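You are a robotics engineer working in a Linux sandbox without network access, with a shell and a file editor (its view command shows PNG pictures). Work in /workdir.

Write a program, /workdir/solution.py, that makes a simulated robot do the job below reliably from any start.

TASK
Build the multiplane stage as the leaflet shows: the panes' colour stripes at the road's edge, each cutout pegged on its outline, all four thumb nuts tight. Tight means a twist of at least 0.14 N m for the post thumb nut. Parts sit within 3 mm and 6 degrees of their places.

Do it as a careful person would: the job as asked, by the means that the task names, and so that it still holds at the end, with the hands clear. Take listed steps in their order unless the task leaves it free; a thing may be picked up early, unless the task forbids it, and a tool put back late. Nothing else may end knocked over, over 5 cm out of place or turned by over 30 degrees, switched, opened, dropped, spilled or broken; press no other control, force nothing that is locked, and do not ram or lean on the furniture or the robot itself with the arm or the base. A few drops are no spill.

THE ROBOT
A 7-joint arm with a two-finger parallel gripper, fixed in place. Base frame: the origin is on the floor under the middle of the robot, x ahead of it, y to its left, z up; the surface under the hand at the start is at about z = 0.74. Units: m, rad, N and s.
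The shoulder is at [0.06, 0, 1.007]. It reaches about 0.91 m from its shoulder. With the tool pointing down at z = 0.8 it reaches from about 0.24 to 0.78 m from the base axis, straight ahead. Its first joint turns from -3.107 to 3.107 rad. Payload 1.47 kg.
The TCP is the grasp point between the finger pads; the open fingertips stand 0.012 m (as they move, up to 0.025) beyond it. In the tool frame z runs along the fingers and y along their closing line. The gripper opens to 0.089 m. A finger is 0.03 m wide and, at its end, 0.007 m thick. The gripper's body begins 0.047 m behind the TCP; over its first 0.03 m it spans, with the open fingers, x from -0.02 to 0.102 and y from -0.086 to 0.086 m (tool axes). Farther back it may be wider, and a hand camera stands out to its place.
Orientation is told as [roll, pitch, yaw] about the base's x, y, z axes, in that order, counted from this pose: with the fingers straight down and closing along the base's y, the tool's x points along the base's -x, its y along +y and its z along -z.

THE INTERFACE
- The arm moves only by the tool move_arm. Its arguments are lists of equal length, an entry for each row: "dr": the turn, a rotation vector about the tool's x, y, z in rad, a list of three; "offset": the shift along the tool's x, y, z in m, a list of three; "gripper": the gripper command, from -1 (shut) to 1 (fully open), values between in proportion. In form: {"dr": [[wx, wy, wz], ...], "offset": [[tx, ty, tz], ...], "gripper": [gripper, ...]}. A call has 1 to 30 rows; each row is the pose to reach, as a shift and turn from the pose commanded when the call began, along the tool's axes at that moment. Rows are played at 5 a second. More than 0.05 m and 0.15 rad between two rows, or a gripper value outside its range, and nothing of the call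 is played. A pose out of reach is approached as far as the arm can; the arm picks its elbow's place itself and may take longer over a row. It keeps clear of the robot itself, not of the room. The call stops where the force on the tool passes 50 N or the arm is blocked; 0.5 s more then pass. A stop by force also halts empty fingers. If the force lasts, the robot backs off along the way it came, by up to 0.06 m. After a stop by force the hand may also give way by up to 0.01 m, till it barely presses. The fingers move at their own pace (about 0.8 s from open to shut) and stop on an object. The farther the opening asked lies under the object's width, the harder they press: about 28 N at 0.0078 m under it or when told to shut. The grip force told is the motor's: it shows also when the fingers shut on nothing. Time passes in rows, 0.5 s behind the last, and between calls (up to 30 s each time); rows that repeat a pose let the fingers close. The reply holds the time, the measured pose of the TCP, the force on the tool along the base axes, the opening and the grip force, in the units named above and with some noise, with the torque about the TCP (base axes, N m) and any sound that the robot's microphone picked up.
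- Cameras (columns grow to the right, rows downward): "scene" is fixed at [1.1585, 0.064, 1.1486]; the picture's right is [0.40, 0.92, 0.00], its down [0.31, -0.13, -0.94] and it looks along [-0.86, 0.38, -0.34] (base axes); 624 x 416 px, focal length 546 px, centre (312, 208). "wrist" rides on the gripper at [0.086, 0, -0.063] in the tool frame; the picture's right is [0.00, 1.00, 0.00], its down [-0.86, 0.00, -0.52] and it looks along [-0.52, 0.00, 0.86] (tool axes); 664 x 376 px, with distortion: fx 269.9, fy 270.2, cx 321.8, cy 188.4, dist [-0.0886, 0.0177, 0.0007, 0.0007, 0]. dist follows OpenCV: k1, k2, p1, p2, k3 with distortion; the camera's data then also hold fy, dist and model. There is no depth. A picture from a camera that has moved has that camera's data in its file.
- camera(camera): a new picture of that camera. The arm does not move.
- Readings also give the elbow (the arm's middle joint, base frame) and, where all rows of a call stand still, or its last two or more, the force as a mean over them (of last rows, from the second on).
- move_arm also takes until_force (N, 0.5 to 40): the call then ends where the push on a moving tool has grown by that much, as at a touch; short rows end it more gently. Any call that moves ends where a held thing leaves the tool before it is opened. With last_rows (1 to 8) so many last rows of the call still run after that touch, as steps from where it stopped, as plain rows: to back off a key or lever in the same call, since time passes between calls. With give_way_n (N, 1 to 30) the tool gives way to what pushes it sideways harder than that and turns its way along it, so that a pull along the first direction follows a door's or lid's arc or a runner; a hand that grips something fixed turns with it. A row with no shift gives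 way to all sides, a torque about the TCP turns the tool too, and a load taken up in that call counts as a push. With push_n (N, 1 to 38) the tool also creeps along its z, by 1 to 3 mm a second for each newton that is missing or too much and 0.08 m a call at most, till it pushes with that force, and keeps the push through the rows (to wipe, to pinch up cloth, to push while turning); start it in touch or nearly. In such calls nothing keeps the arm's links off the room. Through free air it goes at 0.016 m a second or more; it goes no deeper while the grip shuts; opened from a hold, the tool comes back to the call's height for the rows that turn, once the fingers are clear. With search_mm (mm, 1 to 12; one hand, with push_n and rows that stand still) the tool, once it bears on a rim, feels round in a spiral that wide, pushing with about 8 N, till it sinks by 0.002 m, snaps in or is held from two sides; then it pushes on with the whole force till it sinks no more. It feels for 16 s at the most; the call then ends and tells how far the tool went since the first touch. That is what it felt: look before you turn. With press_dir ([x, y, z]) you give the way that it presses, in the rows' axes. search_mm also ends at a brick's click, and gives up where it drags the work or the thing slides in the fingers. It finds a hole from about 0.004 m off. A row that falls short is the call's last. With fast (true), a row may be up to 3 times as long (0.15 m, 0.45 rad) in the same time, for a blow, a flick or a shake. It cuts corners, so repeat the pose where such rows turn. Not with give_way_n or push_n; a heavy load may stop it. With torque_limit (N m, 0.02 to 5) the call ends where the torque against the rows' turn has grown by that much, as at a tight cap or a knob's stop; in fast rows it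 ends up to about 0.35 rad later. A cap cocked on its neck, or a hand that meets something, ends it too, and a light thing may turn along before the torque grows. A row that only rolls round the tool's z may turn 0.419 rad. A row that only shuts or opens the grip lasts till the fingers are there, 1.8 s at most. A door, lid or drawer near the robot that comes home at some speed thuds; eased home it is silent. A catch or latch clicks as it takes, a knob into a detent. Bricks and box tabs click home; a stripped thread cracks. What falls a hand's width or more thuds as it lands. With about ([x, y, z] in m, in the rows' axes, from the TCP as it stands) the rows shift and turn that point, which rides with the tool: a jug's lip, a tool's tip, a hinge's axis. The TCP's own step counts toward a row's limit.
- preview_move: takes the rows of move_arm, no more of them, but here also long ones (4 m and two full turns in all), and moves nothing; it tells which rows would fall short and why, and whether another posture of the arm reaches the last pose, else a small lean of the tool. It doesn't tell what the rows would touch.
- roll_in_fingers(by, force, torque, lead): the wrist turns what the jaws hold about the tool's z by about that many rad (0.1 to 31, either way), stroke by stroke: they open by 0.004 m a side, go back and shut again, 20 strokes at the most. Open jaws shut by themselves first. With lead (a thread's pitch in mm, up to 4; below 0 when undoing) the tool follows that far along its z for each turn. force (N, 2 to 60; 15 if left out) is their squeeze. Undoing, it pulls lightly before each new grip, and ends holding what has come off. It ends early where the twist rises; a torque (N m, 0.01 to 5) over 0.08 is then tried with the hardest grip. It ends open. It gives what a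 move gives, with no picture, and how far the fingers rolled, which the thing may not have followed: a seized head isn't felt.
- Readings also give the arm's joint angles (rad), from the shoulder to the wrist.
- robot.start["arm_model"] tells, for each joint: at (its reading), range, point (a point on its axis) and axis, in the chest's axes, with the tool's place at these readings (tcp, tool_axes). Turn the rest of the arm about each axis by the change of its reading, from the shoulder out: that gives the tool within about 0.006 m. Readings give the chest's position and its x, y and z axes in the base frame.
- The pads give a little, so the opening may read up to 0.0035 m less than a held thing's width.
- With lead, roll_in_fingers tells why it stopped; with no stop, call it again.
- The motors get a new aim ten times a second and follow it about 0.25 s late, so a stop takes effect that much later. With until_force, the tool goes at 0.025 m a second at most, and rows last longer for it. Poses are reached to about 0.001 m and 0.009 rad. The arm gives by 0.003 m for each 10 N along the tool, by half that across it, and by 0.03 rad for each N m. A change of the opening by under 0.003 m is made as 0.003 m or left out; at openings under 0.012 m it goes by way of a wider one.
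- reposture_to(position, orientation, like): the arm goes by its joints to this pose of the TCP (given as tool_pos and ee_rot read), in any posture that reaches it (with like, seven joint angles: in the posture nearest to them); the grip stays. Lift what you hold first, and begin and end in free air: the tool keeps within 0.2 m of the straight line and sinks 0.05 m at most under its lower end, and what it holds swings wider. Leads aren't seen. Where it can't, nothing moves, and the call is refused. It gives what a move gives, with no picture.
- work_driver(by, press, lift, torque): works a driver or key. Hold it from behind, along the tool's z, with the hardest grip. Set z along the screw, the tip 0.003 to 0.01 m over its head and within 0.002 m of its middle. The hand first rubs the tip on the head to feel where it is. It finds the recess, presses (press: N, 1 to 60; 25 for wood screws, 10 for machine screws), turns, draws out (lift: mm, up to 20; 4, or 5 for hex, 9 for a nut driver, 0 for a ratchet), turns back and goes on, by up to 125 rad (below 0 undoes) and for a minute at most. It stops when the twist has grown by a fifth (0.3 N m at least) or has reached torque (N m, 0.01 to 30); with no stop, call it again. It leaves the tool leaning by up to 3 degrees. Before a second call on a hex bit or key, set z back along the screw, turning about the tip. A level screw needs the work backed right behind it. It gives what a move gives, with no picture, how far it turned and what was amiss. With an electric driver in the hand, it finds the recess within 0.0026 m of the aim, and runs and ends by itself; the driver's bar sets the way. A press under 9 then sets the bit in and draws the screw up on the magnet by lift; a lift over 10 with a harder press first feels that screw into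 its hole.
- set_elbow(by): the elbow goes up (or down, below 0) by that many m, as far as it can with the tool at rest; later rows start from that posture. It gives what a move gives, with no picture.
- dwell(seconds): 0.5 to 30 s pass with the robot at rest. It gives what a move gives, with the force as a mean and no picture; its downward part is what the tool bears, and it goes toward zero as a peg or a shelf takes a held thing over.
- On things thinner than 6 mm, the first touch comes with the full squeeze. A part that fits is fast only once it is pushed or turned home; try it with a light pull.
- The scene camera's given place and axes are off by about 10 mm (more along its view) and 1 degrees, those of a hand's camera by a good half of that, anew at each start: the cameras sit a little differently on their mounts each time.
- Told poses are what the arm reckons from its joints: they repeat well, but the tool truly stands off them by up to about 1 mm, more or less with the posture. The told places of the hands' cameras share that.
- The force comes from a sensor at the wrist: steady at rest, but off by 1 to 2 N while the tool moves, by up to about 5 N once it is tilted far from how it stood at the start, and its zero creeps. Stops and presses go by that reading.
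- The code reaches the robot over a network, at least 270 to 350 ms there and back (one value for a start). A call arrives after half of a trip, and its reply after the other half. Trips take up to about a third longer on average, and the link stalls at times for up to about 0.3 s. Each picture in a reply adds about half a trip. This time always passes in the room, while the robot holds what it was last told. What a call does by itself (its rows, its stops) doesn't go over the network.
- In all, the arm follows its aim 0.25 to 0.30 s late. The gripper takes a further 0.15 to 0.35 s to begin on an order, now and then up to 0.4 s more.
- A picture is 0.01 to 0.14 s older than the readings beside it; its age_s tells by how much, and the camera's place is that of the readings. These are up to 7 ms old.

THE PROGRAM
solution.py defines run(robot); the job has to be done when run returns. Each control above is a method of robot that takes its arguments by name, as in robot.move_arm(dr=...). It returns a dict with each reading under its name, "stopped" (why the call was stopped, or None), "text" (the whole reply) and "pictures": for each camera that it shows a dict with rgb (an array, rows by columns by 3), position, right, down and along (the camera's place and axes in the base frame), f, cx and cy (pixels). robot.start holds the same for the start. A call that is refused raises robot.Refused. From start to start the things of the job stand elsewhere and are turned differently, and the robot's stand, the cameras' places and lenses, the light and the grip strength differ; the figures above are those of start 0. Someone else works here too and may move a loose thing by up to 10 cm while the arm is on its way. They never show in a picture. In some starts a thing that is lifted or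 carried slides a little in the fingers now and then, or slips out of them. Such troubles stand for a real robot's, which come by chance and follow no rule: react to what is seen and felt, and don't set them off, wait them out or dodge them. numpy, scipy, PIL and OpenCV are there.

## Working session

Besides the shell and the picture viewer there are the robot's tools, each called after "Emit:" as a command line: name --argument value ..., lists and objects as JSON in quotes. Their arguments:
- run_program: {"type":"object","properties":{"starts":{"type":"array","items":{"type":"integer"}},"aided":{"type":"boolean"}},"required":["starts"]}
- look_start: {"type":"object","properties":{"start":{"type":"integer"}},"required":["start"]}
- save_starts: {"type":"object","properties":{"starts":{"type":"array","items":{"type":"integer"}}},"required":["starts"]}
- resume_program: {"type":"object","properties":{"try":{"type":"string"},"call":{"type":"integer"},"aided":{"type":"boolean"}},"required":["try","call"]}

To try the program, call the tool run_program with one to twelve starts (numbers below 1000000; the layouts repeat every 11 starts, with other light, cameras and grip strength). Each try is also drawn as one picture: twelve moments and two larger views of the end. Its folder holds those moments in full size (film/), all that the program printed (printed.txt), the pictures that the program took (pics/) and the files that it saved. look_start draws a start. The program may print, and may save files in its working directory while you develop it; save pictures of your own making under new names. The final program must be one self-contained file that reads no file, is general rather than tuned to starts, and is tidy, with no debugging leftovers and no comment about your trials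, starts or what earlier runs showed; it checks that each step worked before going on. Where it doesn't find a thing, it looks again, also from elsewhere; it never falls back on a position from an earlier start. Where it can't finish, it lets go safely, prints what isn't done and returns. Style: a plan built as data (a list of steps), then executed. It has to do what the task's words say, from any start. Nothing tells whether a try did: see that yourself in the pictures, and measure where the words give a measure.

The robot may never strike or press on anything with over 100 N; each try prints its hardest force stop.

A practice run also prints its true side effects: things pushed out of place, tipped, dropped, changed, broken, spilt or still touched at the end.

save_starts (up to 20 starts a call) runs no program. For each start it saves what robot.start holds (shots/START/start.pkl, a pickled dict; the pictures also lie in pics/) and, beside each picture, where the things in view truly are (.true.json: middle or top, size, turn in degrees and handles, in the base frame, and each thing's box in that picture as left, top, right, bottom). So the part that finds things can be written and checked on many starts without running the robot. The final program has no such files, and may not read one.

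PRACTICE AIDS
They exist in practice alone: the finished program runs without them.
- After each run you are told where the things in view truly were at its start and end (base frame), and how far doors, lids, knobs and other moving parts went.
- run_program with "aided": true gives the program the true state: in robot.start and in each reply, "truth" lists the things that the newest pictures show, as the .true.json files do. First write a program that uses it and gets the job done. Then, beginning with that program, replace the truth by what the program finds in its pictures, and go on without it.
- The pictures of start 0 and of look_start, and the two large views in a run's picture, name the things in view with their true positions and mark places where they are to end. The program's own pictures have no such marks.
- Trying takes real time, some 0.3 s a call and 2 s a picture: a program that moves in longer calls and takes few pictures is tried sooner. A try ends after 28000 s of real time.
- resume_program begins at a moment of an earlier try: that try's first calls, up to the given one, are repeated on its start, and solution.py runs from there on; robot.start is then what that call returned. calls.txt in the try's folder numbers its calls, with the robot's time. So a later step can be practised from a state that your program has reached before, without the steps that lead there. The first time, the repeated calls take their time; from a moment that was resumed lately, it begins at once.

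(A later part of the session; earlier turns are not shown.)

```bash
cd /workdir; cat src/22_plan* src/25_search* src/27_judge* src/40_world*
```

```text
# ---------------------------------------------------------------- the plan (mm)
# Each step names a part and the place of its upper face on the stage, in the leaflet's order.

Step = namedtuple("Step", "part x y z")
PLAN = [
    Step("tall riser", POST_X, 0, 30),
    Step("tall riser", -POST_X, 0, 30),
    Step("blue pane", 0, 0, 33),
    Step("sun", *OUTLINES["blue"]["sun"], 41),
    Step("cloud", *OUTLINES["blue"]["cloud"], 41),
    Step("medium riser", POST_X, 0, 57),
    Step("medium riser", -POST_X, 0, 57),
    Step("green pane", 0, 0, 60),
    Step("tree", *OUTLINES["green"]["tree"], 68),
    Step("house", *OUTLINES["green"]["house"], 68),
    Step("low riser", POST_X, 0, 78),
    Step("low riser", -POST_X, 0, 78),
    Step("purple pane", 0, 0, 81),
    Step("ramp", *OUTLINES["purple"]["ramp"], 89),
    Step("cat", *OUTLINES["purple"]["cat"], 89),
    Step("thumb nut", -POST_X, -POST_Y, 94),
    Step("thumb nut", POST_X, POST_Y, 94),
    Step("thumb nut", -POST_X, POST_Y, 94),
    Step("thumb nut", POST_X, -POST_Y, 94),
]


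def seat_of(step):
    return flat(step.x * MM, step.y * MM, step.z * MM)


def entry_of(step):
    """How far over its seat a part meets the posts or the pane."""
    shape = SHAPES[step.part]
    return PEG_LENGTH * MM if shape.kind == "cutout" else (POST_HEIGHT - step.z) * MM + shape.height


# ---------------------------------------------------------------- searching pictures

PALETTE = {
    "sky": [(185, 218, 238), (215, 235, 248)], "hill": [(179, 201, 154)], "road": [(156, 155, 156)],
    "mat": [(97, 127, 110)], "hole": [(20, 14, 6), (48, 42, 34)],
    "wood": [(223, 186, 139), (248, 212, 152)], "brown": [(144, 107, 84)], "black": [(62, 61, 61), (98, 96, 96)],
    "yellow": [(245, 215, 62), (200, 170, 38), (240, 232, 128)],
    "white": [(241, 241, 236)], "green": [(92, 154, 96), (56, 118, 52)], "red": [(195, 69, 64), (160, 42, 40)],
    "orange": [(237, 145, 71), (205, 112, 36)], "cream": [(236, 226, 204)], "blue": [(62, 108, 178), (100, 135, 180)],
    "purple": [(132, 90, 171)], "brass": [(125, 100, 38), (198, 160, 68), (240, 222, 125), (245, 243, 210)],
    "ochre": [(125, 100, 38), (160, 120, 30), (198, 160, 68), (215, 175, 70)]}
CELL, LEVEL, DIRECTIONS = 3 * MM, 6 * MM, 8


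def likeness(rgb, colour):
    """How well pixels match a colour, from 0 to 1; hue counts for more than brightness."""
    logs = np.log(np.maximum(rgb, 0) + 20)
    best = 0
    for sample in np.log(np.array(PALETTE[colour], np.float32) + 20):
        offset = logs - sample
        brightness = offset.mean(-1)
        hue = ((offset - brightness[..., None]) ** 2).sum(-1) / (0.075 + 0.13 * np.linalg.norm(sample - sample.mean())) ** 2
        best = np.maximum(best, np.exp(-0.5 * (hue + (brightness / 0.27) ** 2)))
    return best


class Chart:
    """A level rectangle about a frame, each place as the most upright view shows it. Its layers
    tell where there is each colour, each direction of edge, and a dark pit."""

    def __init__(self, views, frame, size):
        x, y = ((np.arange(round(side / CELL)) + 0.5) * CELL - side / 2 for side in size)
        self.points = apply(frame, np.stack(np.broadcast_arrays(x[None], y[:, None], 0.0), -1))
        picture, upright = np.zeros((3 * len(y), 3 * len(x), 3), np.float32), np.zeros((len(y), len(x)))
        for view in views:
            pixels = view.project(self.points)
            sight = view.place - self.points
            merit = view.shows(self.points, pixels, margin=6) * sight[..., 2] ** 2 / (sight ** 2).sum(-1) ** 1.25
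            better = np.kron(merit > upright, np.ones((3, 3), bool))
            picture[better] = view.sample(cv2.resize(pixels, None, fx=3, fy=3))[better]
            upright = np.maximum(upright, merit)
        picture = cv2.GaussianBlur(picture, (0, 0), 0.6)
        self.colours, self.shown = picture[1::3, 1::3].copy(), upright > 0
        roots = np.sqrt(np.maximum(picture, 0))
        dx, dy = (cv2.Sobel(roots, cv2.CV_32F, *order) / 8 for order in ((1, 0), (0, 1)))
        cosine, sine, power = (dx * dx - dy * dy).mean(2), 2 * (dx * dy).mean(2), (dx * dx + dy * dy).mean(2)
        grey, ring = roots.mean(2), cv2.circle(np.zeros((13, 13), np.uint8), (6, 6), 6, 1)
        depth = cv2.dilate(np.maximum(cv2.erode(grey, ring) - grey, 0), np.ones((5, 5)))[1::3, 1::3]
        self.layers = {"pit": (255 * self.shown * depth / (depth + 1)).astype(np.uint16)}
        for k in range(DIRECTIONS):
            angle = 2 * np.pi * k / DIRECTIONS
            across = np.maximum(-(cosine * np.cos(angle) + sine * np.sin(angle)) / (power + 1e-9), 0)
            response = (across ** 2 * power / (power + 0.22 ** 2)).astype(np.float32)
            self.layers[k] = (255 * self.shown * cv2.dilate(response, np.ones((4, 4)))[1::3, 1::3]).astype(np.uint16)

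    def layer(self, key):
        if key not in self.layers:
            self.layers[key] = (255 * self.shown * likeness(self.colours, key)).astype(np.uint16)
        return self.layers[key]


class Search:
    """Looks for shapes in some views, within a rectangle about a frame."""

    def __init__(self, views, frame, size):
        self.views, self.frame, self.size, self.charts = views, frame, size, {}

    def chart(self, z):
        level = round(z / LEVEL)
        if level not in self.charts:
            self.charts[level] = Chart(self.views, flat(*self.frame[:2, 3], level * LEVEL, yaw_of(self.frame)), self.size)
        return self.charts[level]

    def mean(self, points, keys, z, yaw, border):
        """For each place of a template, the mean of the layers under its points."""
        rows, columns = np.array(self.chart(z + points[0, 2]).shown.shape) - 2 * border
        total = np.zeros((rows, columns), np.uint16)
        cells = np.rint(apply(flat(0, 0, 0, yaw), points)[:, :2] / CELL).astype(int) + border
        for (i, j), height, key in zip(cells.tolist(), points[:, 2].tolist(), keys):
            total += self.chart(z + height).layer(key)[j:j + rows, i:i + columns]
        return total * np.float32(1 / (255 * len(points)))

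    def find(self, shape, down, ground, count):
        """The likeliest places of a shape that lies on this ground with this of its directions down, as (score, pose)."""
        lying, edges = shape.lying(down), shape.edges
        along, upward = edges.along @ lying[:3, :3].T, (edges.faces @ -down).max(1)
        upper = np.flatnonzero(np.where(edges.kind == CONTOUR, np.abs(upward) < 0.2, upward > 0.5) & (np.abs(along[:, 2]) < 0.7))
        upper = upper[::int(np.ceil(len(upper) / 70))]
        points, along = apply(lying, edges.point[upper]), along[upper]
        spots, colours = shape.upper_spots(lying)
        holes = spots[colours == "hole"]
        radius = np.linalg.norm(np.vstack([points, spots])[:, :2], axis=1).max()
        border = int(radius / CELL) + 2
        folds = shape.folds if abs(down[2]) > 0.99 else 1
        span = 2 * np.pi / folds if folds else 0
        best, best_yaw = 0, 0
        for yaw in np.linspace(0, span, int(span * radius / (1.3 * CELL)) + 1, endpoint=False):
            directions = np.rint((np.arctan2(along[:, 1], along[:, 0]) + yaw) * DIRECTIONS / np.pi).astype(int) % DIRECTIONS
            score = self.mean(points, directions.tolist(), ground, yaw, border) * self.mean(spots, colours.tolist(), ground, yaw, border)
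            if len(holes):
                score *= 0.5 + self.mean(holes, ["pit"] * len(holes), ground, yaw, border)
            best_yaw, best = np.where(score > best, yaw, best_yaw), np.maximum(score, best)
        peaks = np.argwhere((best == ndimage.maximum_filter(best, 7)) & (best > 0.04))
        peaks = sorted(map(tuple, peaks), key=lambda peak: -best[peak])[:count]
        places = self.chart(ground + points[0, 2]).points[border:, border:]
        return [(best[peak], flat(*places[peak][:2], ground, best_yaw[peak] + yaw_of(self.frame)) @ lying) for peak in peaks]


# ---------------------------------------------------------------- judging what is seen

CLEAR, DOUBTFUL, FAINT = 0.55, 0.36, 0.2
FALLEN = 0.75


def best_views(views, point, count):
    """Those of the views that show the point best."""
    views = [view for view in views if view.shows(point[None])[0]]
    return sorted(views, key=lambda view: np.linalg.norm((view.place - point) * (1, 1, 0.6)))[:count]


def colour_match(shape, T, views):
    """How well the shape's spots have their colours at this pose, from 0 to 1."""
    (points, colours), matches = shape.upper_spots(T), []
    for view in views if len(points) else []:
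        pixels = view.project(points)
        rgb, shown = view.sample(pixels[None])[0], view.shows(points, pixels)
        matches += [likeness(rgb[shown & (colours == colour)], colour) for colour in set(colours)]
    matches = np.concatenate(matches) if matches else []
    return np.mean(matches) if len(matches) > 3 else 0.0


def ochre_round(shape, T, views):
    """How much of what the views show round the shape is ochre, from 0 to 1."""
    shares = [0.0]
    for view in views:
        ring = shape.middle(T) + circle(0, 0, 1.6 * shape.radius, count=16) @ view.pose[:3, :2].T
        pixels = view.project(ring)
        shares += list(likeness(view.sample(pixels[None])[0], "ochre")[view.shows(ring, pixels)])
    return np.mean(shares)


def marks_seen(shape, T, views):
    """How plainly the views show the marks that face them at this pose, from -1 to 1; 0 where none does."""
    play, evidence = MM * np.array([(0, 0, 0), (1, 0, 0), (-1, 0, 0), (0, 1, 0), (0, -1, 0)]), []
    for view, mark in itertools.product(views, shape.marks):
        middles = apply(T, mark.point + play)
        if unit(view.place - middles[0]) @ T[:3, :3] @ mark.normal > mark.cone and view.shows(middles[:1])[0]:
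            beside = circle(0, 0, 6 * MM, count=8) @ view.pose[:3, :2].T if mark.beside is None else mark.beside @ T[:3, :3].T
            logs = np.log(view.sample(view.project(middles[:, None] + np.vstack([np.zeros(3), beside]))) + 20)
            contrast = np.linalg.norm(logs[:, 1:] - logs[:, :1], axis=2).min(1).max()
            evidence.append(contrast ** 2 / (contrast ** 2 + 0.14 ** 2))
    return 2 * np.mean(evidence) - 1 if evidence else 0.0


def sighting(shape, guess, views, sigma=(6 * MM,) * 3 + (0.25,) * 3, reaches=(7, 5, 4, 3, 2, 2)):
    """Fits a shape that lies near the guess; the fit's `merit` takes in its colours too. For a
    riser it counts whether its holes show, and whether it lies on a face. The round yellow parts have
    to stand out from what is round them."""
    fit = fit_edges(shape.edges, guess, views, sigma, reaches)
    in_view = min(1.0, fit.count / (0.2 * shape.edges.weight.sum()))
    fit.merit = fit.score * np.sqrt(colour_match(shape, fit.T, views)) * in_view
    if shape.kind == "riser":
        fit.merit *= (1 + 0.2 * marks_seen(shape, fit.T, views)) * (1 if np.abs(fit.T[2, :3]).max() > np.cos(0.06) else 0.86)
    if shape.kind == "nut" or shape.hides_pegs:
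        fit.merit *= np.clip(1.25 - 1.8 * ochre_round(shape, fit.T, views), 0, 1)
    return fit


def examine(shape, guess, views, tries):
    """The best fit of a shape about a guess. Till it is a clear one, it is shaken and fitted anew."""
    views, chance = best_views(views, guess[:3, 3], 3), np.random.default_rng(len(views))
    fits, turn = [sighting(shape, guess, views)], min(0.25, 6 * MM / shape.radius)
    for k in range(tries):
        fits = sorted(fits, key=lambda fit: -fit.merit)[:3]
        if fits[0].merit > CLEAR + 0.12 or fits[0].merit > CLEAR and k > tries / 4:
            break
        shaken = nudged(fits[k % len(fits)].T, chance.normal(0, 4 * MM, 3), chance.normal(0, turn, 3))
        fits.append(sighting(shape, shaken, views))
    if shape.kind == "riser":
        T = max(fits, key=lambda fit: fit.merit).T
        upright = max(np.vstack([T[:3, :3].T, -T[:3, :3].T]), key=lambda axis: axis[2])
        fits.append(sighting(shape, nudged(T, turn=np.cross(upright, UP)), views, (4 * MM,) * 3 + (0.01, 0.01, 0.1)))
    return max(fits, key=lambda fit: fit.merit)


def overlaps(shape, T, parts):
    """Whether a shape at this pose would take up the room of any of the parts."""
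    spots = shape.upper_spots(T)[0]
    return any(np.mean(cKDTree(apply(part.T, part.shape.spots)).query(spots)[0] < 6 * MM) > 0.4
               or shape.holds_within(apply(inv(T) @ part.T, part.shape.body), 3.3 * MM).sum() > 3 for part in parts
               if len(spots) and np.linalg.norm(part.T[:3, 3] - T[:3, 3]) < shape.radius + part.shape.radius)


def likely_places(search, shape, downs, grounds, count):
    places = [place for down in downs for ground in grounds for place in search.find(shape, down, ground, count)]
    return [T for _, T in sorted(places, key=lambda place: -place[0])]


def candidates(search, shape, downs, grounds, is_free):
    """Yields fits of a shape at free poses: the clear ones as they come, then the others, the best first."""
    places, unclear = likely_places(search, shape, downs, grounds, 10), []
    for count, tries in ((50, 4), (12, 30)):
        for T in itertools.islice(filter(is_free, places), count):
            fit = examine(shape, T, search.views, tries)
            if fit.merit > CLEAR and is_free(fit.T):
                yield fit
            else:
                unclear.append(fit)
        places = [fit.T for fit in sorted(unclear, key=lambda fit: -fit.merit)]
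    for fit in sorted(unclear, key=lambda fit: -fit.merit):
        if fit.merit > FAINT and is_free(fit.T):
            yield fit


def scrutinise(search, shape, guess, grounds, is_free):
    """The best fit, in any posture, of a shape that close views show about a guess."""
    def best(fits, count):
        fits = sorted((fit for fit in fits if is_free(fit.T)), key=lambda fit: -fit.merit * (1 + 0.25 * marks_seen(shape, fit.T, views)))
        alike = (2 * MM,) * 3 + (0.1,) * 3
        return [fit for k, fit in enumerate(fits) if k == 0 or (np.abs(difference(fit.T, fits[k - 1].T)) > alike).any()][:count]

    views = search.views
    places = [guess] + list(itertools.islice(filter(is_free, likely_places(search, shape, shape.downs, grounds, 2)), 30))
    fits = best([sighting(shape, T, views) for T in places], 5)
    fits = best([examine(shape, fit.T, views, 20) for fit in fits], 2)
    fits = best(fits + [sighting(shape, fit.T @ twin, views) for fit in fits for twin in shape.twins], 1)
    return fits[0] if fits else None


def resting(shape, T):
    """A fitted pose without a tilt that is only noise. A riser is the same either way up, and
    round parts get the axis that they are tipped about as their x."""
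    if shape.kind == "riser" and T[2, 2] < 0:
        T = T @ turned_over(shape.height / MM)
    if tilt_of(T) < (0.2 if shape.kind == "nut" else 0.04):
        return flat(*T[:3, 3], yaw_of(T))
    if shape.kind == "nut" and tilt_of(T) > np.pi - 0.2:
        return pose(T[:3, 3], (np.pi, 0, 0))
    if shape.kind == "nut" and abs(T[2, 2]) < 0.12:
        T = nudged(T, turn=np.cross(T[:3, 2], unit(T[:3, 2] * (1, 1, 0))))
    if (shape.hides_pegs or shape.kind == "nut") and 0.2 < tilt_of(T) < np.pi - 0.2:
        axis = np.cross(UP, T[:3, 2]) @ T[:3, :3]
        return T @ flat(0, 0, 0, wrap(2 * np.arctan2(axis[1], axis[0])) / 2)
    return T


# ---------------------------------------------------------------- what stands where

STAGE_Z = MAT_Z + PLATE_THICKNESS * MM
BLOCK_HEIGHT = 8 * MM
LEAFLET_FOOT, LEAFLET_LEAN = 0.115, 62 * DEG
ROOM, LEAST_ROOM = 6 * MM, 1.5 * MM


def wide_areas(mask, opening):
    """A chart's mask without its thin and small patches."""
    labels = ndimage.label(ndimage.binary_opening(mask, iterations=opening))[0]
    return (labels > 0) & (np.bincount(labels.ravel())[labels] > 800)


class Part:
    """A part of the kit. `seat` is its place on the stage once it is built in."""

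    def __init__(self, shape, T, seat=None):
        self.shape, self.T, self.seat = shape, T, seat
        self.pegs_known, self.needs_room = not shape.hides_pegs, False

    @property
    def points(self):
        return apply(self.T, self.shape.body)


class World:
    """The stage, the parts and the ground, as they were last seen; where which grips have failed, and
    where a close look has lately shown that a part is not."""

    def __init__(self, stage):
        self.stage, self.parts, self.failures, self.refuted = stage, [], [], deque(maxlen=9)
        self.ground, self.mat, self.bare = np.zeros((0, 3)), None, None

    @property
    def built(self):
        return [part for part in self.parts if part.seat is not None]

    @property
    def loose(self):
        return [part for part in self.parts if part.seat is None]

    @property
    def missing(self):
        return Counter(SHAPES[step.part] for step in PLAN) - Counter(part.shape for part in self.parts)

    @property
    def clear_height(self):
        """The height at which the hand and its load pass over everything."""
        return max([STAGE_Z + POST_HEIGHT * MM] + [apply(part.T, part.shape.hull)[:, 2].max() for part in self.loose]) + 0.03

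    def besides(self, part):
        return [other for other in self.parts if other is not part]

    def move_stage(self, stage):
        self.stage = stage
        for part in self.built:
            part.T = stage @ part.seat

    def chart_ground(self, search):
        """Maps the table, the mat, and the wooden blocks on which panes and cutouts wait."""
        chart = search.chart(MAT_Z)
        green = wide_areas(chart.layer("mat") > 100, 3)
        cells = np.argwhere(green)[:, ::-1]
        if len(cells) < 5000:
            raise Trouble("the mat was not found")
        outline = np.rint(cv2.boxPoints(cv2.minAreaRect(cells.astype(np.float32)))).astype(np.int32)
        mat = cv2.fillConvexPoly(np.zeros(green.shape, np.uint8), outline, 1) > 0
        xy = chart.points[..., :2]
        solid = [part.points[:, :2] for part in self.parts if part.shape.kind != "pane"]
        covered = cKDTree(np.vstack(solid + [apply(self.stage, SHAPES["base"].body)[:, :2]])).query(xy)[0] < 5 * MM
        wood = search.chart(MAT_Z + BLOCK_HEIGHT).layer("wood") > 80
        blocks = ndimage.binary_opening(wood & ndimage.binary_erosion(mat, iterations=4) & ~covered, np.ones((2, 2)))
        self.ground = np.dstack([xy, np.where(mat, MAT_Z, TABLE_Z) + blocks * BLOCK_HEIGHT]).reshape(-1, 3)
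        self.mat = cKDTree(xy[ndimage.binary_erosion(mat, iterations=2)])
        self.bare = cKDTree(xy[mat | wide_areas(search.chart(TABLE_Z).layer("wood") > 30, 1)])

    def on_mat(self, points):
        return self.mat.query(points[:, :2], distance_upper_bound=CELL)[0] < CELL

    def block(self, T, shape):
        """Notes that something stands where the shape would lie at this pose."""
        self.ground = np.vstack([self.ground, apply(raised(T, 0.01), shape.body)])

    def grounds(self, shape, anywhere):
        """The heights of what a loose part is likely to lie on, or may lie on at all."""
        grounds = [MAT_Z + BLOCK_HEIGHT] if shape.kind == "pane" else [MAT_Z + MM, TABLE_Z + MM]
        if anywhere:
            grounds += [MAT_Z + 0.013, MAT_Z + 0.03] + sorted({part.T[2, 3].round(2) for part in self.built})[-3:]
            grounds += [self.stage[2, 3] + POST_HEIGHT * MM] * (shape.kind != "cutout")
        return grounds

    def height_of(self, shape, T):
        """How far a shape at this pose is over the mat or the table."""
        points = apply(T, shape.body)
        return (points[:, 2] - np.where(self.on_mat(points), MAT_Z, TABLE_Z)).min()

    def settled(self, shape, T):
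        """A fitted pose without its noise, and not sunk into the ground."""
        T = resting(shape, T)
        return raised(T, np.clip(-self.height_of(shape, T), 0, 2 * MM))

    def may_be_printed(self, shape, T):
        """Whether a shape at this pose would lie where the leaflet may be, and not in the midst of the bare table."""
        if self.intrusion(T, shape.bounds) <= (5 * MM if shape.kind == "cutout" else 2 * shape.radius):
            return False
        ring = circle(*shape.middle(T)[:2], shape.radius + 0.01, count=16)
        return self.height_of(shape, T) > 5 * MM or np.mean(self.bare.query(ring, distance_upper_bound=CELL)[0] < CELL) < 0.6

    def could_lie(self, shape, T, others):
        """Whether a part could lie at this pose among the others: not sunk, not afloat, and not in the leaflet."""
        height = self.height_of(shape, T)
        if height < -6 * MM or self.may_be_printed(shape, T) or overlaps(shape, T, others):
            return False
        if height < BLOCK_HEIGHT + 5 * MM:
            return True
        things = np.vstack([apply(self.stage, SHAPES["base"].body)] + [part.points for part in others])
        return gap_to(T, shape.bounds + [[-3 * MM], [3 * MM]], things) < ROOM

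    def is_perched(self, part):
        """Whether a part lies on the stage's base or on another part."""
        points = part.points
        under = np.vstack([apply(self.stage, SHAPES["base"].body)] + [other.points for other in self.besides(part)])
        under = under[under[:, 2] < points[:, 2].mean()]
        return np.mean(cKDTree(under[:, :2]).query(points[:, :2])[0] < 2.5 * MM) > 0.1

    def after(self, steps):
        """The world as it will be when these steps are done."""
        world, names = copy.copy(self), [step.part for step in steps]
        world.parts = self.built + [part for part in self.loose
                                    if names.count(part.shape.name) < sum(other.shape is part.shape for other in self.loose)]
        for step in steps:
            world.parts.append(Part(SHAPES[step.part], self.stage @ seat_of(step), seat_of(step)))
        return world

    def intrusion(self, T, boxes=BODY_BOXES):
        """How far boxes that ride with the pose reach into the room where the leaflet may lean."""
        wall = self.stage @ pose((0, LEAFLET_FOOT, 0), (LEAFLET_LEAN, 0, 0))
        return max(0.0, -lowest(inv(wall) @ T, boxes))

    def obstacles(self, near, without=None):
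        """Points on all that stands about a place."""
        points = [self.ground[np.abs(self.ground[:, :2] - near[:2]).max(1) < 0.15],
                  apply(self.stage, SHAPES["base"].body)] + [part.points for part in self.besides(without)]
        points = np.vstack(points)
        return points[np.linalg.norm(points[:, :2] - near[:2], axis=1) < 0.36]


def gap_to(T, boxes, points):
    """How near boxes that ride with the pose come to the points, up to ROOM."""
    local = apply(inv(T), points[points[:, 2] > lowest(T, boxes) - ROOM])
    local = local[((local > boxes[:, 0].min(0) - ROOM) & (local < boxes[:, 1].max(0) + ROOM)).all(1), None]
    outside = np.maximum(boxes[:, 0] - local, local - boxes[:, 1])
    return np.linalg.norm(np.maximum(outside, 0), axis=2).min(initial=ROOM)


def hand_gap(poses, opening, points, under):
    """How near the hand comes to the points at any of the poses. What stays so far under the fingers doesn't count for them."""
    fingers, gap = finger_boxes(opening), ROOM
    for T in poses:
        gap = min(gap, gap_to(T, fingers, points[points[:, 2] > lowest(T, fingers) - under]), gap_to(T, BODY_BOXES, points))
        if gap == 0:
            break
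    return gap
```

```bash
cd /workdir; cat src/50_grips*
```

```text
# ---------------------------------------------------------------- choosing grips

RELEASE_GAP, STANDOFF, DEEPEST_DROP, NEIGHBOURHOOD = 7 * MM, 0.04, 7 * MM, 0.05
EASY, UNTURNED, UNDER_WAY, DISC_TIP, STEEPEST = 5.0, 20.0, 0.1, 21 * DEG, 66.5 * DEG
Way = namedtuple("Way", "grasp flip lean depth gap shift skew roll level", defaults=[0, 0, False])


class Grip:
    """A way to take a part that lies face up at T. `tool` is the tool's pose for it, `opening` that
    of the fingers on their way in, and `holds` are the poses that the part may then have in the
    tool: skewed fingers turn it into line as they shut."""

    way_in = lift = UP

    def __init__(self, way, T):
        grasp, lean, roll = way.grasp, way.lean, way.roll
        self.way, self.width = way, grasp.width
        self.opening = grasp.width / np.cos(way.skew) + 0.034 * abs(np.tan(way.skew)) + way.depth * abs(np.sin(roll)) + way.gap
        from_corner = min(FINGER_WIDTH / 2, 0.3 * way.depth / max(abs(np.sin(lean)), 1e-6))
        contact = np.array([np.sign(lean) * (from_corner - FINGER_WIDTH / 2) + way.shift, 0, tip_reach(grasp.width)])
        sunk = (way.depth - (from_corner + np.sign(lean) * way.shift) * abs(np.sin(lean))
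                - (grasp.width / 2 + 7 * MM) * abs(np.sin(roll)))
        frame = flat(*(apply(T, grasp.point) - apply(flat(0, 0, 0, yaw_of(T)), grasp.point)), yaw_of(T)) if way.level else T
        yaw = grasp.angle + (way.flip - 0.5) * np.pi
        self.tool, *aligned = (frame @ pose(grasp.point - sunk * UP - axes @ contact, axes) for axes in (
            tool_axes(yaw + way.skew, lean, roll), tool_axes(yaw, lean, roll), tool_axes(yaw, lean)))
        self.holds = [inv(tool) @ T for tool in aligned[:2 if roll else 1]]

    def lying(self, part, hold):
        """How the part is to be set down on the plane z = 0. A cutout stays tipped as it is, and a
        disc is tipped so that it falls over its pegs and shows their line."""
        shape = part.shape
        if shape.hides_pegs:
            line = 0 if part.pegs_known else np.arctan2(hold[1, 1], hold[1, 0])
            return shape.lying(slanted([DISC_TIP / DEG], [line / DEG - 90])[0])
        return shape.lying(-part.T[2, :3] if shape.kind == "cutout" else -UP)


class TurningGrip(Grip):
    """A way to take a part by a handle, however it lies, so as to set it down nearer to face up."""

    def __init__(self, way, T):
        handle = way.grasp
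        closing = T[:3, :3] @ handle.axis * (1 - 2 * way.flip)
        axes = tool_axes(np.arctan2(-closing[0], closing[1]), way.lean, np.arcsin(closing[2]))
        self.way, self.width, self.opening = way, handle.width, handle.width + way.gap
        self.tool = pose(apply(T, handle.point) - axes @ (way.shift, 0, tip_reach(handle.width) - way.depth), axes)
        self.holds = [inv(self.tool) @ T]

    def best_rest(self, shape, T, hold):
        """The cheapest (cost, direction that points down, drop) with which to let go of what was taken from T."""
        costs, downs = map(np.array, zip(*shape.rests, (UNTURNED, -T[2, :3])))
        present = costs[downs @ -T[2, :3] > np.cos(0.2)].min()
        costs = np.where((costs > present - 1) & (costs > 4), UNTURNED, costs)
        in_tool = downs @ hold[:3, :3].T
        hand = (hand_boxes(self.width + RELEASE_GAP) * in_tool[:, None, None]).max(2).sum(2).max(1)
        drops = np.maximum(hand + 1.7 * MM - (in_tool @ apply(hold, shape.hull).T).max(1), 0)
        leans = np.arccos(np.clip(in_tool[:, 2], -1, 1))
        costs = costs + drops / (2.5 * MM) + (leans / (50 * DEG)) ** 2 + 50 * ((drops > DEEPEST_DROP) | (leans > STEEPEST))
        return costs.min(), downs[costs.argmin()], drops[costs.argmin()]

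    def lying(self, part, hold):
        _, down, drop = self.best_rest(part.shape, part.T, hold)
        return raised(part.shape.lying(down), drop)


def grip_for(way, T):
    return (TurningGrip if isinstance(way.grasp, Handle) else Grip)(way, T)


@cache
def ways_to_grip(shape, fetching):
    """The ways to grip a shape that lies face up, as (cost, way). A part that is only fetched to a
    better place may be taken more steeply and askew."""
    leans = {"riser": [0, 10, 20, 30], "pane": [0, 10, 20], "cutout": [0, 10, 20, 30, 40], "nut": [0, 2, 4, 6, 8, 11]}[shape.kind]
    depths = {1.0: 0, 0.68: 3.0 if shape.kind == "pane" else 1.5}
    shifts, skews, rolls, levels = [0], [0], [0], [False]
    if fetching:
        leans = [0, 10, 20, 30, 40, 47, 54, 60]
        if shape.kind == "nut":
            depths, shifts = {1.4: 0, 1.0: 0.3}, [0, 8, -8]
        elif shape.kind == "pane":
            skews = [0, 10, -10, 20, -20]
        elif shape.kind == "riser":
            depths, skews, rolls = {1.2: 0, 1.0: 0.5, 0.7: 1.5, 0.53: 2.5}, [0, 15, -15, 30, -30, 45, -45], [0, 10, -10, 20, -20]
        else:
            depths, levels = {2.0: 0.5, 1.6: 0.5, 1.3: 0.5, 1.0: 0, 0.72: 1.5}, [False, True]
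    ways = []
    for grasp, flip, lean, depth, gap, shift, skew, roll, level in itertools.product(
            shape.grasps, (0, 1), leans + [-lean for lean in leans[1:5]], depths, (12, 7), shifts, skews, rolls, levels):
        cost = (grasp.cost / (3 if fetching else 1) + abs(lean) / 12 + (lean / 40) ** 2 + 0.2 * (lean < 0) + depths[depth]
                + 0.1 * (gap < 12) + abs(shift) / 8 + abs(skew) * shape.radius / 0.9 + abs(roll) / 3 + level * (1 + 3 * (depth < 1.2)))
        if not (shift and lean or depth < 1 and (skew or roll)):
            ways.append((cost, Way(grasp, flip, lean * DEG, grasp.depth * depth, gap * MM, shift * MM, skew * DEG, roll * DEG, level)))
    return ways


def ways_to_turn(shape, T):
    """The ways to grip a shape at T by its handles, as (cost, way). Steep fingers touch it with a corner of their pads."""
    ways = []
    for handle in shape.handles:
        slope = abs(T[2, :3] @ handle.axis)
        for flip, lean, depth, shift in itertools.product((0, 1), (0, 15, 30, 40, 50, 58, 65, -15, -28, -37), (14, 9, 5, 3, 1.5),
                                                          (0, 6, -6, 10, -10, 12.5, -12.5)) if slope < 0.67 else []:
            grip = TurningGrip(Way(handle, flip, lean * DEG, depth * MM, 12 * MM, shift * MM), T)
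            if lowest(grip.tool, finger_boxes(grip.width)) > TABLE_Z:
                cost = (handle.cost + 2 * slope + (lean / 50) ** 2 + 4.5 / depth + (shift / 11) ** 2
                        + grip.best_rest(shape, T, grip.holds[0])[0])
                ways += [(cost, grip.way), (cost + 0.1, grip.way._replace(gap=7 * MM))] * int(cost < 50)
    return ways


class Site:
    """The surroundings of a place, with what it costs to work there. Plans keep the whole of
    their margins; work under way may use up most of them."""

    def __init__(self, world, part, T, margin=1.0):
        self.world, self.part, self.shape, self.T, self.margin, self.known = world, part, part.shape, T, margin, {}

    @cached_property
    def others(self):
        return self.world.obstacles(self.T[:3, 3], self.part)

    @cached_property
    def everything(self):
        return np.vstack([self.others, apply(self.T, self.shape.body)])

    @cached_property
    def overhead(self):
        return self.others[self.others[:, 2] > apply(self.T, self.shape.hull)[:, 2].max() + 8 * MM]

    def gap(self, poses, opening, points):
        return hand_gap(poses, opening, points, 1.2 * MM * self.margin)

    def crowding(self, gap):
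        return np.inf if gap < LEAST_ROOM * self.margin else 4 * (1 - gap / ROOM) ** 2 + (1 - gap / ROOM)

    def strain(self, tool):
        """The cost of a tool pose near the end of the arm's range, or near the leaflet."""
        spare, twist = wrist_pose(tool)
        too_steep = -tool[2, 2] < np.cos(STEEPEST) - 0.1 * (1 - self.margin)
        if spare < 3 * MM * self.margin or abs(twist) > 2.85 - 0.3 * self.margin or too_steep:
            return np.inf
        swing = 2.5 * np.clip(wrist_swing(tool) - 1.2, 0, 1) if spare > 0.06 else 0
        return max(0, 1 - spare / 0.015) + max(0, abs(twist) - 2.0) + 0.05 * abs(twist) + swing + 200 * self.world.intrusion(tool)

    def taking(self, grip):
        """The cost of taking the part with a grip; also settles its way in and the direction of its lift."""
        tool, back = grip.tool, -grip.tool[:3, 2]

        def entering(direction):
            way_in = [nudged(tool, by * direction) for by in (0, 0.01, 0.025, STANDOFF)]
            return self.crowding(self.gap(way_in, grip.opening, self.everything))

        def lifting(direction):
            shifts = [6 * MM * UP + by * direction for by in (0, 0.015, 0.03, 0.05, 0.08)]
            return self.crowding(min(
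                self.gap([tool] + [nudged(tool, shift) for shift in shifts], grip.width, self.others),
                self.gap([nudged(tool, STANDOFF * grip.way_in + by * direction) for by in (0.02, 0.045)], grip.opening, self.others),
                *(gap_to(nudged(self.T, shift), self.shape.bounds, self.overhead) for shift in shifts)))

        cost = self.strain(tool)
        if cost == np.inf or self.crowding(self.gap([tool], grip.opening, self.everything)) == np.inf:
            return np.inf
        if grip.way.skew and gap_to(tool @ grip.holds[0], self.shape.bounds + [[3 * MM], [-3 * MM]], self.others) == 0:
            return np.inf
        extra, _, grip.way_in = min((entering(way) + 0.3 * k, k, way) for k, way in enumerate((back, upward(tool))))
        more, _, grip.lift = min((lifting(way), k, way) for k, way in enumerate((UP, back)))
        return cost + extra + more

    def lowering(self, tool, width, entry):
        """The cost of lowering the tool to a pose from over the entry height, and of opening it there."""
        key = (np.round(tool, 3) + 0.0).tobytes()
            cost = self.strain(tool) + self.strain(raised(tool, entry + 5 * MM))
            if cost < np.inf:
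                way_down = [raised(tool, by) for by in (0, 0.008, 0.02, 0.035, 0.055)]
                cost += self.crowding(min(self.gap(way_down, width + RELEASE_GAP, self.others), self.gap([tool], width, self.others)))
            self.known[key] = cost

    def seating(self, hold, width, entry):
        """The cheapest (cost, yaw) at which the part, held at `hold`, goes into its seat here."""
        folds = self.shape.folds or 24
        return min((self.lowering(self.T @ flat(0, 0, 0, yaw) @ inv(hold), width, entry), yaw)
                   for yaw in 2 * np.pi * np.arange(folds) / folds)


def choose_grip(world, part, step=None, T=None, limit=np.inf, seat=None):
    """The cheapest (cost, grip) that takes a part from T to its seat for the step; without a step,
    one that only fetches or turns it."""
    site, best = Site(world, part, part.T if T is None else T), (limit, None)
    seat = seat or step and Site(world, part, world.stage @ seat_of(step))
    ways = ways_to_grip(part.shape, step is None) if tilt_of(site.T) < FALLEN else []
    if step is None and tilt_of(site.T) > 0.45:
        ways = ways + ways_to_turn(part.shape, site.T)
    if step and part.shape.kind == "nut":
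        needed = max(0, 4 * MM - wrist_pose(raised(seat.T, 0.032) @ pose(turn=FINGERS_DOWN))[0]) / HAND_LENGTH
        ways = [(cost, way) for cost, way in ways if abs(way.lean) < needed + 2 * DEG * bool(needed) + 1e-6]
    for cost, way in sorted(ways, key=lambda way: way[0]):
        if cost >= best[0]:
            break
        cost += sum(0.7 + 2.5 * (failed.flip == way.flip and abs(failed.lean - way.lean) < 0.2) for place, failed in world.failures
                    if failed.grasp is way.grasp and np.linalg.norm(place - site.T[:3, 3]) < 0.02)
        grip = grip_for(way, site.T)
        cost += site.taking(grip)
        if step and cost < best[0]:
            cost += seat.seating(grip.holds[0], grip.width, entry_of(step))[0]
        if cost < best[0]:
            best = cost, grip
    return best


def resting_places(world, part, lying):
    """Poses at which a part could be set down for a new grip: a pane on the tips of the posts,
    beside its holes, and other parts on the open mat, with more room if they may fall over."""
    shape = part.shape
    if shape.kind == "pane":
        return [world.stage @ flat(x, 0, POST_HEIGHT * MM + shape.height, yaw) for yaw in (0, np.pi) for x in (-0.012, 0.012)]
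    lying, unsteady = nudged(lying, -shape.middle(lying) * (1, 1, 0)), tilt_of(part.T) > FALLEN
    things = [world.ground[world.ground[:, 2] > MAT_Z + MM], apply(world.stage, SHAPES["base"].body)]
    things += [world.ground[world.ground[:, 2] < MAT_Z - MM]] * int(unsteady) + [other.points for other in world.besides(part)]
    things, places = cKDTree(np.vstack(things)[:, :2]), []
    middles = world.mat.data[::11]
    for other in world.loose:
        if other.needs_room and other is not part:
            middles = middles[cKDTree(other.points[:, :2]).query(middles)[0] > NEIGHBOURHOOD + shape.radius]
    for middle in middles[things.query(middles)[0] > 17 * MM]:
        for turn in np.arange(0, 360 / (shape.folds or 360) if abs(lying[2, 2]) > 0.99 else 360, 45) * DEG:
            T = flat(*middle, MAT_Z, yaw_of(world.stage) + turn) @ lying
            footprint = apply(T, shape.body[::7])
            room = things.query(footprint[:, :2])[0].min()
            if room > 7 * MM and world.on_mat(footprint).all():
                places.append((np.linalg.norm(middle - world.stage[:2, 3]) - 12 * min(room, 0.045 if unsteady else 0.025), T))
    return [T for _, T in sorted(places, key=lambda place: place[0])]


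def landed(shape, T):
    """About how a part comes to lie that is let go at T."""
    if (0.6 if shape.kind == "cutout" else 0.1) < tilt_of(T) < 1.25:
        return flat(*shape.middle(T)[:2], MAT_Z + shape.height, yaw_of(T))
    return resting(shape, T)


def choose_rest(world, part, grip, hold, step, later):
    """Where to set down a part that is held at `hold`, so that in the world `later` it can be taken
    to its seat or, failing that, be turned further."""
    seat, best, passed = Site(later, part, later.stage @ seat_of(step)), (np.inf, None), []
    for T in resting_places(world, part, grip.lying(part, hold)):
        if any(np.linalg.norm(T[:3, 3] - other[:3, 3]) < 0.025 and np.abs(T - other).max() < 0.3 for other in passed):
            continue
        cost, yaw = Site(world, part, T).seating(hold, grip.width, 0)
        if cost < EASY:
            passed.append(T)
            T = T @ flat(0, 0, 0, yaw)
            then = landed(part.shape, T)
            if tilt_of(then) < FALLEN:
                cost, patience = cost + choose_grip(later, part, step, then, min(best[0], 2 * EASY), seat)[0], 6
            else:
                cost, patience = cost + choose_grip(world, part, None, then, UNTURNED)[0], 0.7
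            best = min(best, (cost, T), key=lambda place: place[0])
            if best[0] < 1 + len(passed) / patience or len(passed) > 60:
                break
    return best[1]
```

```bash
cd /workdir; cat src/60_scout*
```

```text
# ---------------------------------------------------------------- getting about and looking

# Rounds of places on the stage to look at, each with the hand's turn; the later ones only when a part is missing.
SURVEY = [([(0, .03), (-.27, .03), (-.28, -.12), (-.05, -.12), (.17, -.12), (.39, -.12), (.29, .03)], -90),
          ([(.45, 0), (.4, -.2), (.13, -.2), (.1, .02), (-.1, .02), (-.13, -.2), (-.4, -.2), (-.45, 0)], -130)]
WATCHED_MIDDLE, WATCHED_SIZE, SLANT = flat(0, -0.07, 0), (1.25, 0.6), -15 * DEG
# How a load may have slid between the pads: mm sideways and down, then its turn in their plane and about the way up.
SLIDES = [(0, 0, 0, 0), (0, 4, 0, 0), (0, 8, 0, 0), (0, 0, 0.12, 0), (0, 0, -0.12, 0), (0, 3, 0.3, 0), (0, 3, -0.3, 0)]
STRAYS = [(4, 0, 0, 0), (-4, 0, 0, 0), (0, 0, 0, 0.14), (0, 0, 0, -0.14)]


class Scout:
    """Takes the hand about over the table, and keeps the world as its camera sees it."""

    def __init__(self, robot):
        self.arm, self.world = Arm(robot), World(None)
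        self.held = self.hold = self.gripped = None

    def headroom(self, T):
        """How far the hand and its load are, at a tool pose, over the height at which they clear everything."""
        low = lowest(T, hand_boxes(self.arm.width))
        return (min(low, lowest(T @ self.hold, self.held.shape.bounds)) if self.held else low) - self.world.clear_height

    def aloft(self, T, direction=UP):
        return drawn_in(nudged(T, direction * max(0, -self.headroom(T)) / max(direction[2], 0.4)))

    def check_load(self, stop=None):
        """Notes it when the load has left the fingers."""
        if self.held and stop:
            self.arm.wait()
        if self.held and self.arm.opening < 3 * MM:
            part, self.held = self.held, None
            self.lose(part, "slipped out of the fingers")

    def lose(self, part, how):
        self.world.parts.remove(part)
        raise Trouble(f"the {part.shape.name} {how}")

    def go(self, *goals, **options):
        stop = self.arm.move(*goals, **options)
        self.check_load(stop)
        if stop:
            raise (Rethink if stop == FELL_SHORT else Trouble)(stop)

    def rise(self, direction=UP, step=0.025):
        if self.headroom(self.arm.aim) < -3 * MM:
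            self.go(self.aloft(self.arm.aim, direction), step=step)

    def travel(self, goal):
        """Goes up, over everything, and down to the goal."""
        self.rise()
        over = self.aloft(goal)
        for last_try in (False, True):
            try:
                self.go(*map(self.aloft, between(self.arm.aim, over, self.hold[:3, 3] if self.held else (0, 0, 0))), step=0.048)
                break
            except Rethink:
                if last_try:
                    raise
            finally:
                self.arm.straighten()
        if np.linalg.norm(difference(self.arm.aim, goal)) > 1.5 * MM:
            self.go(goal, step=0.02)

    def look_from(self, T):
        """A view from this tool pose, or from as near to it as the arm gets."""
        with suppress(Rethink):
            self.travel(T)
        return self.arm.look()

    def look_at(self, point, yaw, distance=0.3, lean=20 * DEG):
        return self.look_from(self.aloft(overlook(point, yaw, lean, distance)))

    def look_closely(self, shape, T, yaw):
        """A slanting view of a shape that may lie at T, from as near as the things about it allow."""
        point, boxes = shape.middle(T), hand_boxes(self.arm.width) + [[-0.015], [0.015]]
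        things = np.vstack([self.world.obstacles(point), apply(raised(T, 0.01), shape.body)])
        for distance in np.arange(0.14 + shape.radius, 0.4, 0.02):
            tool = overlook(point, yaw, SLANT, distance)
            if self.headroom(tool) > 0 or not self.world.intrusion(tool, boxes) and all(
                    gap_to(raised(tool, by), boxes, things) == ROOM for by in (0, 0.03, 0.06)):
                return self.look_from(tool)
        return self.look_at(point, yaw)

    def open_sides(self, point):
        """The hand's yaws from which what is built doesn't hide a point; all of them, if there are few such."""
        yaws = bearing(point) - np.arange(60, 301, 30) * DEG
        stack = cKDTree(np.vstack([apply(self.world.stage, SHAPES["base"].body)] + [part.points for part in self.world.built]))
        sights = [np.linspace(point, apply(overlook(point, yaw, SLANT, 0.2), MOUNT[:3, 3]), 50)[4:] for yaw in yaws]
        clear = np.array([stack.query(sight)[0].min() > 5 * MM for sight in sights])
        return yaws[clear] if clear.sum() > 2 else yaws

    def masked(self, view, parts, without=None):
        """The view without what the load and these parts hide."""
        if self.held and self.held is not without:
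            view = view.hidden_by(view.tool @ self.hold, self.held.shape.boxes)
        for part in parts:
            if part is not without and part is not self.held:
                view = view.hidden_by(part.T, part.shape.boxes)
        return view

    def find_stage(self):
        """Finds the stage's base, first where the pictures at hand show it and then all round."""
        base, arm = SHAPES["base"], self.arm
        hints = [place for view in (View(arm.robot.start["pictures"]["scene"]), arm.first_view)
                 for place in Search([view], flat(*view.on_level(view.centre, STAGE_Z)), (1.2, 1.2)).find(base, -UP, MAT_Z, 1)]
        places = [T[:3, 3] for _, T in sorted(hints, key=lambda place: -place[0])]
        places += [apply(flat(*SHOULDER[:2], STAGE_Z, angle * DEG), (0.55, 0, 0)) for angle in (80, 40, 0, -40, -80, -120, 120)]
        for place in places:
            view = self.look_at(place, bearing(place) - np.pi)
            for score, T in Search([view], flat(*place), (0.8, 0.8)).find(base, -UP, MAT_Z, 1):
                log("stage hint", score, T)
                if score > 0.28:
                    views = [self.look_at(T[:3, 3], bearing(T[:3, 3]) + turn * DEG, 0.23, lean * DEG)
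                             for turn, lean in ((90, 20), (135, -10), (225, -10), (270, 20))]
                    if self.calibrate(T, views + [view], (16, 16, 12, 12, 8, 6, 4, 3, 2, 2, 2)):
                        return views
        raise Trouble("the stage's base was not found")

    def calibrate(self, T, views, reaches):
        """Fits the base, and with it the camera's mount; tells whether that worked."""
        fit = fit_edges(SHAPES["base"].edges, T, views, (0.02, 0.02, 3 * MM, 0.001, 0.001, 0.1), reaches,
                        eye_sigma=[6 * MM] * 3 + [0.012] * 3)
        log("calibrate", fit.score, fit.T, difference(self.arm.eye, np.eye(4)) * 1000)
        if fit.score > DOUBTFUL:
            self.world.move_stage(fit.T)
        else:
            self.arm.eye[:] = np.eye(4)
        return fit.score > DOUBTFUL

    def look_round(self, places, turn):
        stage = self.world.stage
        return [self.look_at(apply(stage, (x, y, 0)), yaw_of(stage) + turn * DEG) for x, y in places]

    def first_survey(self):
        """Finds the stage, sets the camera's mount and brightness right, and finds the parts."""
        self.arm.roll_to(0)
        close_views = self.find_stage()
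        views = self.look_round(*SURVEY[0])
        if not self.calibrate(self.world.stage, close_views + views, (4, 3, 2, 2, 2)):
            raise Trouble("the stage's base was lost from sight")
        chart = Chart(views, self.world.stage @ flat(0, -0.065, MAT_Z - STAGE_Z), (0.66, 0.27))
        self.arm.gain = float(sum(PALETTE["mat"][0]) / np.median(chart.colours[chart.shown], axis=0).sum())
        for view in views:
            view.image = view.image * self.arm.gain
        self.find_parts(views, tidy=True)

    def survey(self):
        """Finds the stage again, sees which loose parts still lie where they did, and finds the others."""
        views = self.look_round(*SURVEY[0])
        self.relocate_stage(views)
        for part in self.world.loose:
            near = [self.masked(view, self.world.parts, part) for view in best_views(views, part.T[:3, 3], 3)]
            fit = sighting(part.shape, part.T, near, (2 * MM, 2 * MM, MM, 0.03, 0.03, 0.04), (4, 3, 2, 2))
            if fit.merit > DOUBTFUL or fit.score > CLEAR:
                part.T = self.world.settled(part.shape, fit.T)
            elif fit.count > 10:
                log("gone", part.shape.name, fit.merit, fit.score)
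                self.world.parts.remove(part)
        self.find_parts(views, tidy=False)

    def find_parts(self, views, tidy):
        """Picks the missing parts out of the views, and looks from elsewhere for those that aren't in them."""
        world = self.world
        for places, turn in [([], 0)] + SURVEY[1:]:
            views = views + self.look_round(places, turn)
            search = Search([self.masked(view, world.built) for view in views], world.stage @ WATCHED_MIDDLE, WATCHED_SIZE)
            world.chart_ground(search)
            for shape in sorted(world.missing, key=lambda shape: -shape.radius):
                self.hunt(search, shape, tidy and not places)
            if not world.missing:
                break
        log("missing", [shape.name for shape in world.missing])
        world.chart_ground(search)

    def hunt(self, search, shape, tidy):
        """Adds the missing parts of a shape to the world. On a tidy table they lie face up, and a
        clear fit is enough; otherwise each likely place is looked at closely."""
        world, doubtful, looks = self.world, [], 0

        def is_free(T):
            refuted = [part for part in world.refuted if part.shape is shape]
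            return world.could_lie(shape, T, world.parts) and not overlaps(shape, T, refuted)

        for fit in candidates(search, shape, shape.face_up if tidy else shape.downs, world.grounds(shape, not tidy), is_free):
            log("found", shape.name, fit.merit, inv(world.stage) @ fit.T)
            plain = tidy and fit.merit > CLEAR - 0.08 and (shape.kind == "cutout" or tilt_of(fit.T) < 0.2)
            seen = fit if plain else self.inspect(shape, fit.T)
            if seen and (plain or seen.merit > CLEAR):
                world.parts.append(Part(shape, world.settled(shape, seen.T)))
            else:
                world.refuted.append(Part(shape, fit.T))
                looks, doubtful = looks + 1, doubtful + [(seen, world.refuted[-1])] * bool(seen)
            if not world.missing[shape] or looks == 3:
                break
        for seen, guess in sorted(doubtful, key=lambda pair: 0.08 * (world.height_of(shape, pair[0].T) > 0.013) - pair[0].merit):
            if world.missing[shape] and not overlaps(shape, seen.T, world.parts):
                world.parts.append(Part(shape, world.settled(shape, seen.T)))
                world.refuted.remove(guess)

    def inspect(self, shape, guess, without=None):
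        """Looks from three sides at a part that may lie any way up about the guess; returns its fit, or None."""
        world, middle, others = self.world, shape.middle(guess), self.world.besides(without)
        yaws = self.open_sides(middle)
        yaws = sorted([yaws[0], yaws[len(yaws) // 2], yaws[-1]], reverse=wrist_pose(self.arm.aim)[1] < 0)
        views = [self.masked(self.look_closely(shape, guess, yaw), others) for yaw in yaws]
        search = Search(views, flat(*middle), [2 * shape.radius + 0.13] * 2)
        fit = scrutinise(search, shape, guess, world.grounds(shape, True), lambda T: world.could_lie(shape, T, others))
        log("INSPECT", shape.name, *([fit.merit, fit.score, marks_seen(shape, fit.T, views), inv(world.stage) @ fit.T] if fit else []))
        return fit if fit and fit.merit > DOUBTFUL else None

    def fit_stage(self, T, views, sigma, reaches):
        """Fits the base near T, through what is built on it."""
        built = [Part(part.shape, T @ part.seat) for part in self.world.built]
        return fit_edges(SHAPES["base"].edges, T, [self.masked(view, built) for view in views],
                         (sigma, sigma, 0.3 * MM, 0.001, 0.001, 5 * sigma), reaches)

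    def follow_stage(self, view):
        """Takes up a small shift of the stage. Where its base hardly shows, the topmost parts have to be in their places."""
        world = self.world
        fit = self.fit_stage(world.stage, [view], 1.5 * MM, (4, 3, 2, 2))
        log("stage", fit.score, fit.count, difference(fit.T, world.stage) * 1000)
        if fit.score > 0.3:
            world.move_stage(fit.T)
        elif not any(fit_edges(part.shape.edges, part.T, [self.masked(view, [])], (MM,) * 3 + (0.005,) * 3, (3, 2, 2)).score > 0.45
                     for part in sorted(world.built, key=lambda part: part.seat[2, 3])[-3:]):
            raise Trouble("the stage isn't where it was")

    def relocate_stage(self, views):
        """Finds the stage again, wherever it may have been pushed."""
        stage = self.world.stage
        guesses = [stage] + [T for _, T in Search(views, stage, (0.55, 0.55)).find(SHAPES["base"], -UP, MAT_Z, 3)]
        views = best_views(views, stage[:3, 3], 4)
        fits = [self.fit_stage(self.fit_stage(T, views, 8 * MM, (8, 6, 4, 3)).T, views, 2 * MM, (3, 2, 2)) for T in guesses]
        fit = max(fits, key=lambda fit: fit.score)
        log("relocate", [round(fit.score, 2) for fit in fits], difference(fit.T, stage) * 1000)
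        if fit.score < 0.3:
            raise Trouble("the stage was lost from sight")
        self.world.move_stage(fit.T)

    def refit(self, part, views):
        """Fits a loose part in close views. It has to lie about where it was thought to, in the newest too."""
        shape, views = part.shape, [self.masked(view, self.world.parts, part) for view in views]
        fit = sighting(shape, part.T, views, (3 * MM, 3 * MM, 1.5 * MM, 0.04, 0.04, 0.05))
        if fit.count < 10:
            return
        if fit.merit < CLEAR:
            log("refit first", fit.merit, fit.score)
            loose = max([examine(shape, part.T, views, 12)] + [sighting(shape, fit.T @ twin, views) for twin in shape.twins],
                        key=lambda fit: fit.merit)
            fit = loose if loose.merit > fit.merit + 0.15 else fit
        newest = fit_edges(shape.edges, fit.T, views[-1:], (0.5 * MM,) * 3 + (0.005,) * 3, (2, 2))
        log("refit", shape.name, fit.merit, fit.score, newest.score, difference(fit.T, part.T) * 1000, "tilt", tilt_of(fit.T) / DEG)
        if fit.merit < DOUBTFUL and fit.score < 0.45 or newest.count > 10 and newest.score < 0.28:
            self.lose(part, "isn't where it was")
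        part.T = self.world.settled(shape, fit.T)

    def refit_hold(self, view, askew=False):
        """Fits the load in the fingers. Its distance from the camera is hard to tell, so it is taken to sit as
        it was gripped, or to have slid straight down, unless it was gripped askew or isn't seen so.
        The hand's shadow spoils the colours, so only the edges count."""
        tool, up = view.tool, upward(view.tool)
        axes = np.c_[np.cross(tool[:3, 1], up), tool[:3, 1], up]
        pads = pose(apply(tool, (0, 0, tip_reach(self.arm.opening) - 4 * MM)), axes)
        gripped = [tool @ hold for hold in self.gripped]
        slides, strays = ([pads @ pose((x * MM, 0, -z * MM), (0, *turn)) @ inv(pads) @ gripped[0] for x, z, *turn in moves]
                          for moves in (SLIDES, STRAYS))

        def best(guesses, shifts, turns, reaches=(10, 8, 6, 4, 3, 2, 2)):
            fits = [fit_edges(self.held.shape.edges, T, [view], np.r_[np.array(shifts) * MM, turns], reaches, axes=axes) for T in guesses]
            return max(fits, key=lambda fit: fit.score * min(1, fit.count / 15))

        fit = kept = best(gripped, (0.6, 0.6, 0.8), (0.012, 0.02, 0.012), (5, 4, 3, 2, 2))
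        slid = best(slides[:1] if kept.score > 0.7 else slides, (0.6, 0.8, 4), (0.03, 0.15, 0.02))
        log("hold", kept.score, difference(inv(tool) @ kept.T, self.gripped[0]) * 1000, "slid", slid.score, difference(inv(tool) @ slid.T, self.gripped[0]) * 1000)
        fit = slid if slid.score > fit.score + 0.1 else fit
        if askew or fit.score < 0.5:
            moved = best(slides + strays + gripped[1:], (4, 1.5, 4), (0.04, 0.15, 0.06))
            log("moved", moved.score, difference(inv(tool) @ moved.T, self.gripped[0]) * 1000)
            fit = moved if moved.score > fit.score + (0.1 if askew else 0.2) else fit
        self.hold = inv(tool) @ fit.T if fit.score > 0.2 else self.gripped[0]
        if fit is not kept or len(self.gripped) > 1:
            self.gripped = [self.hold]
```

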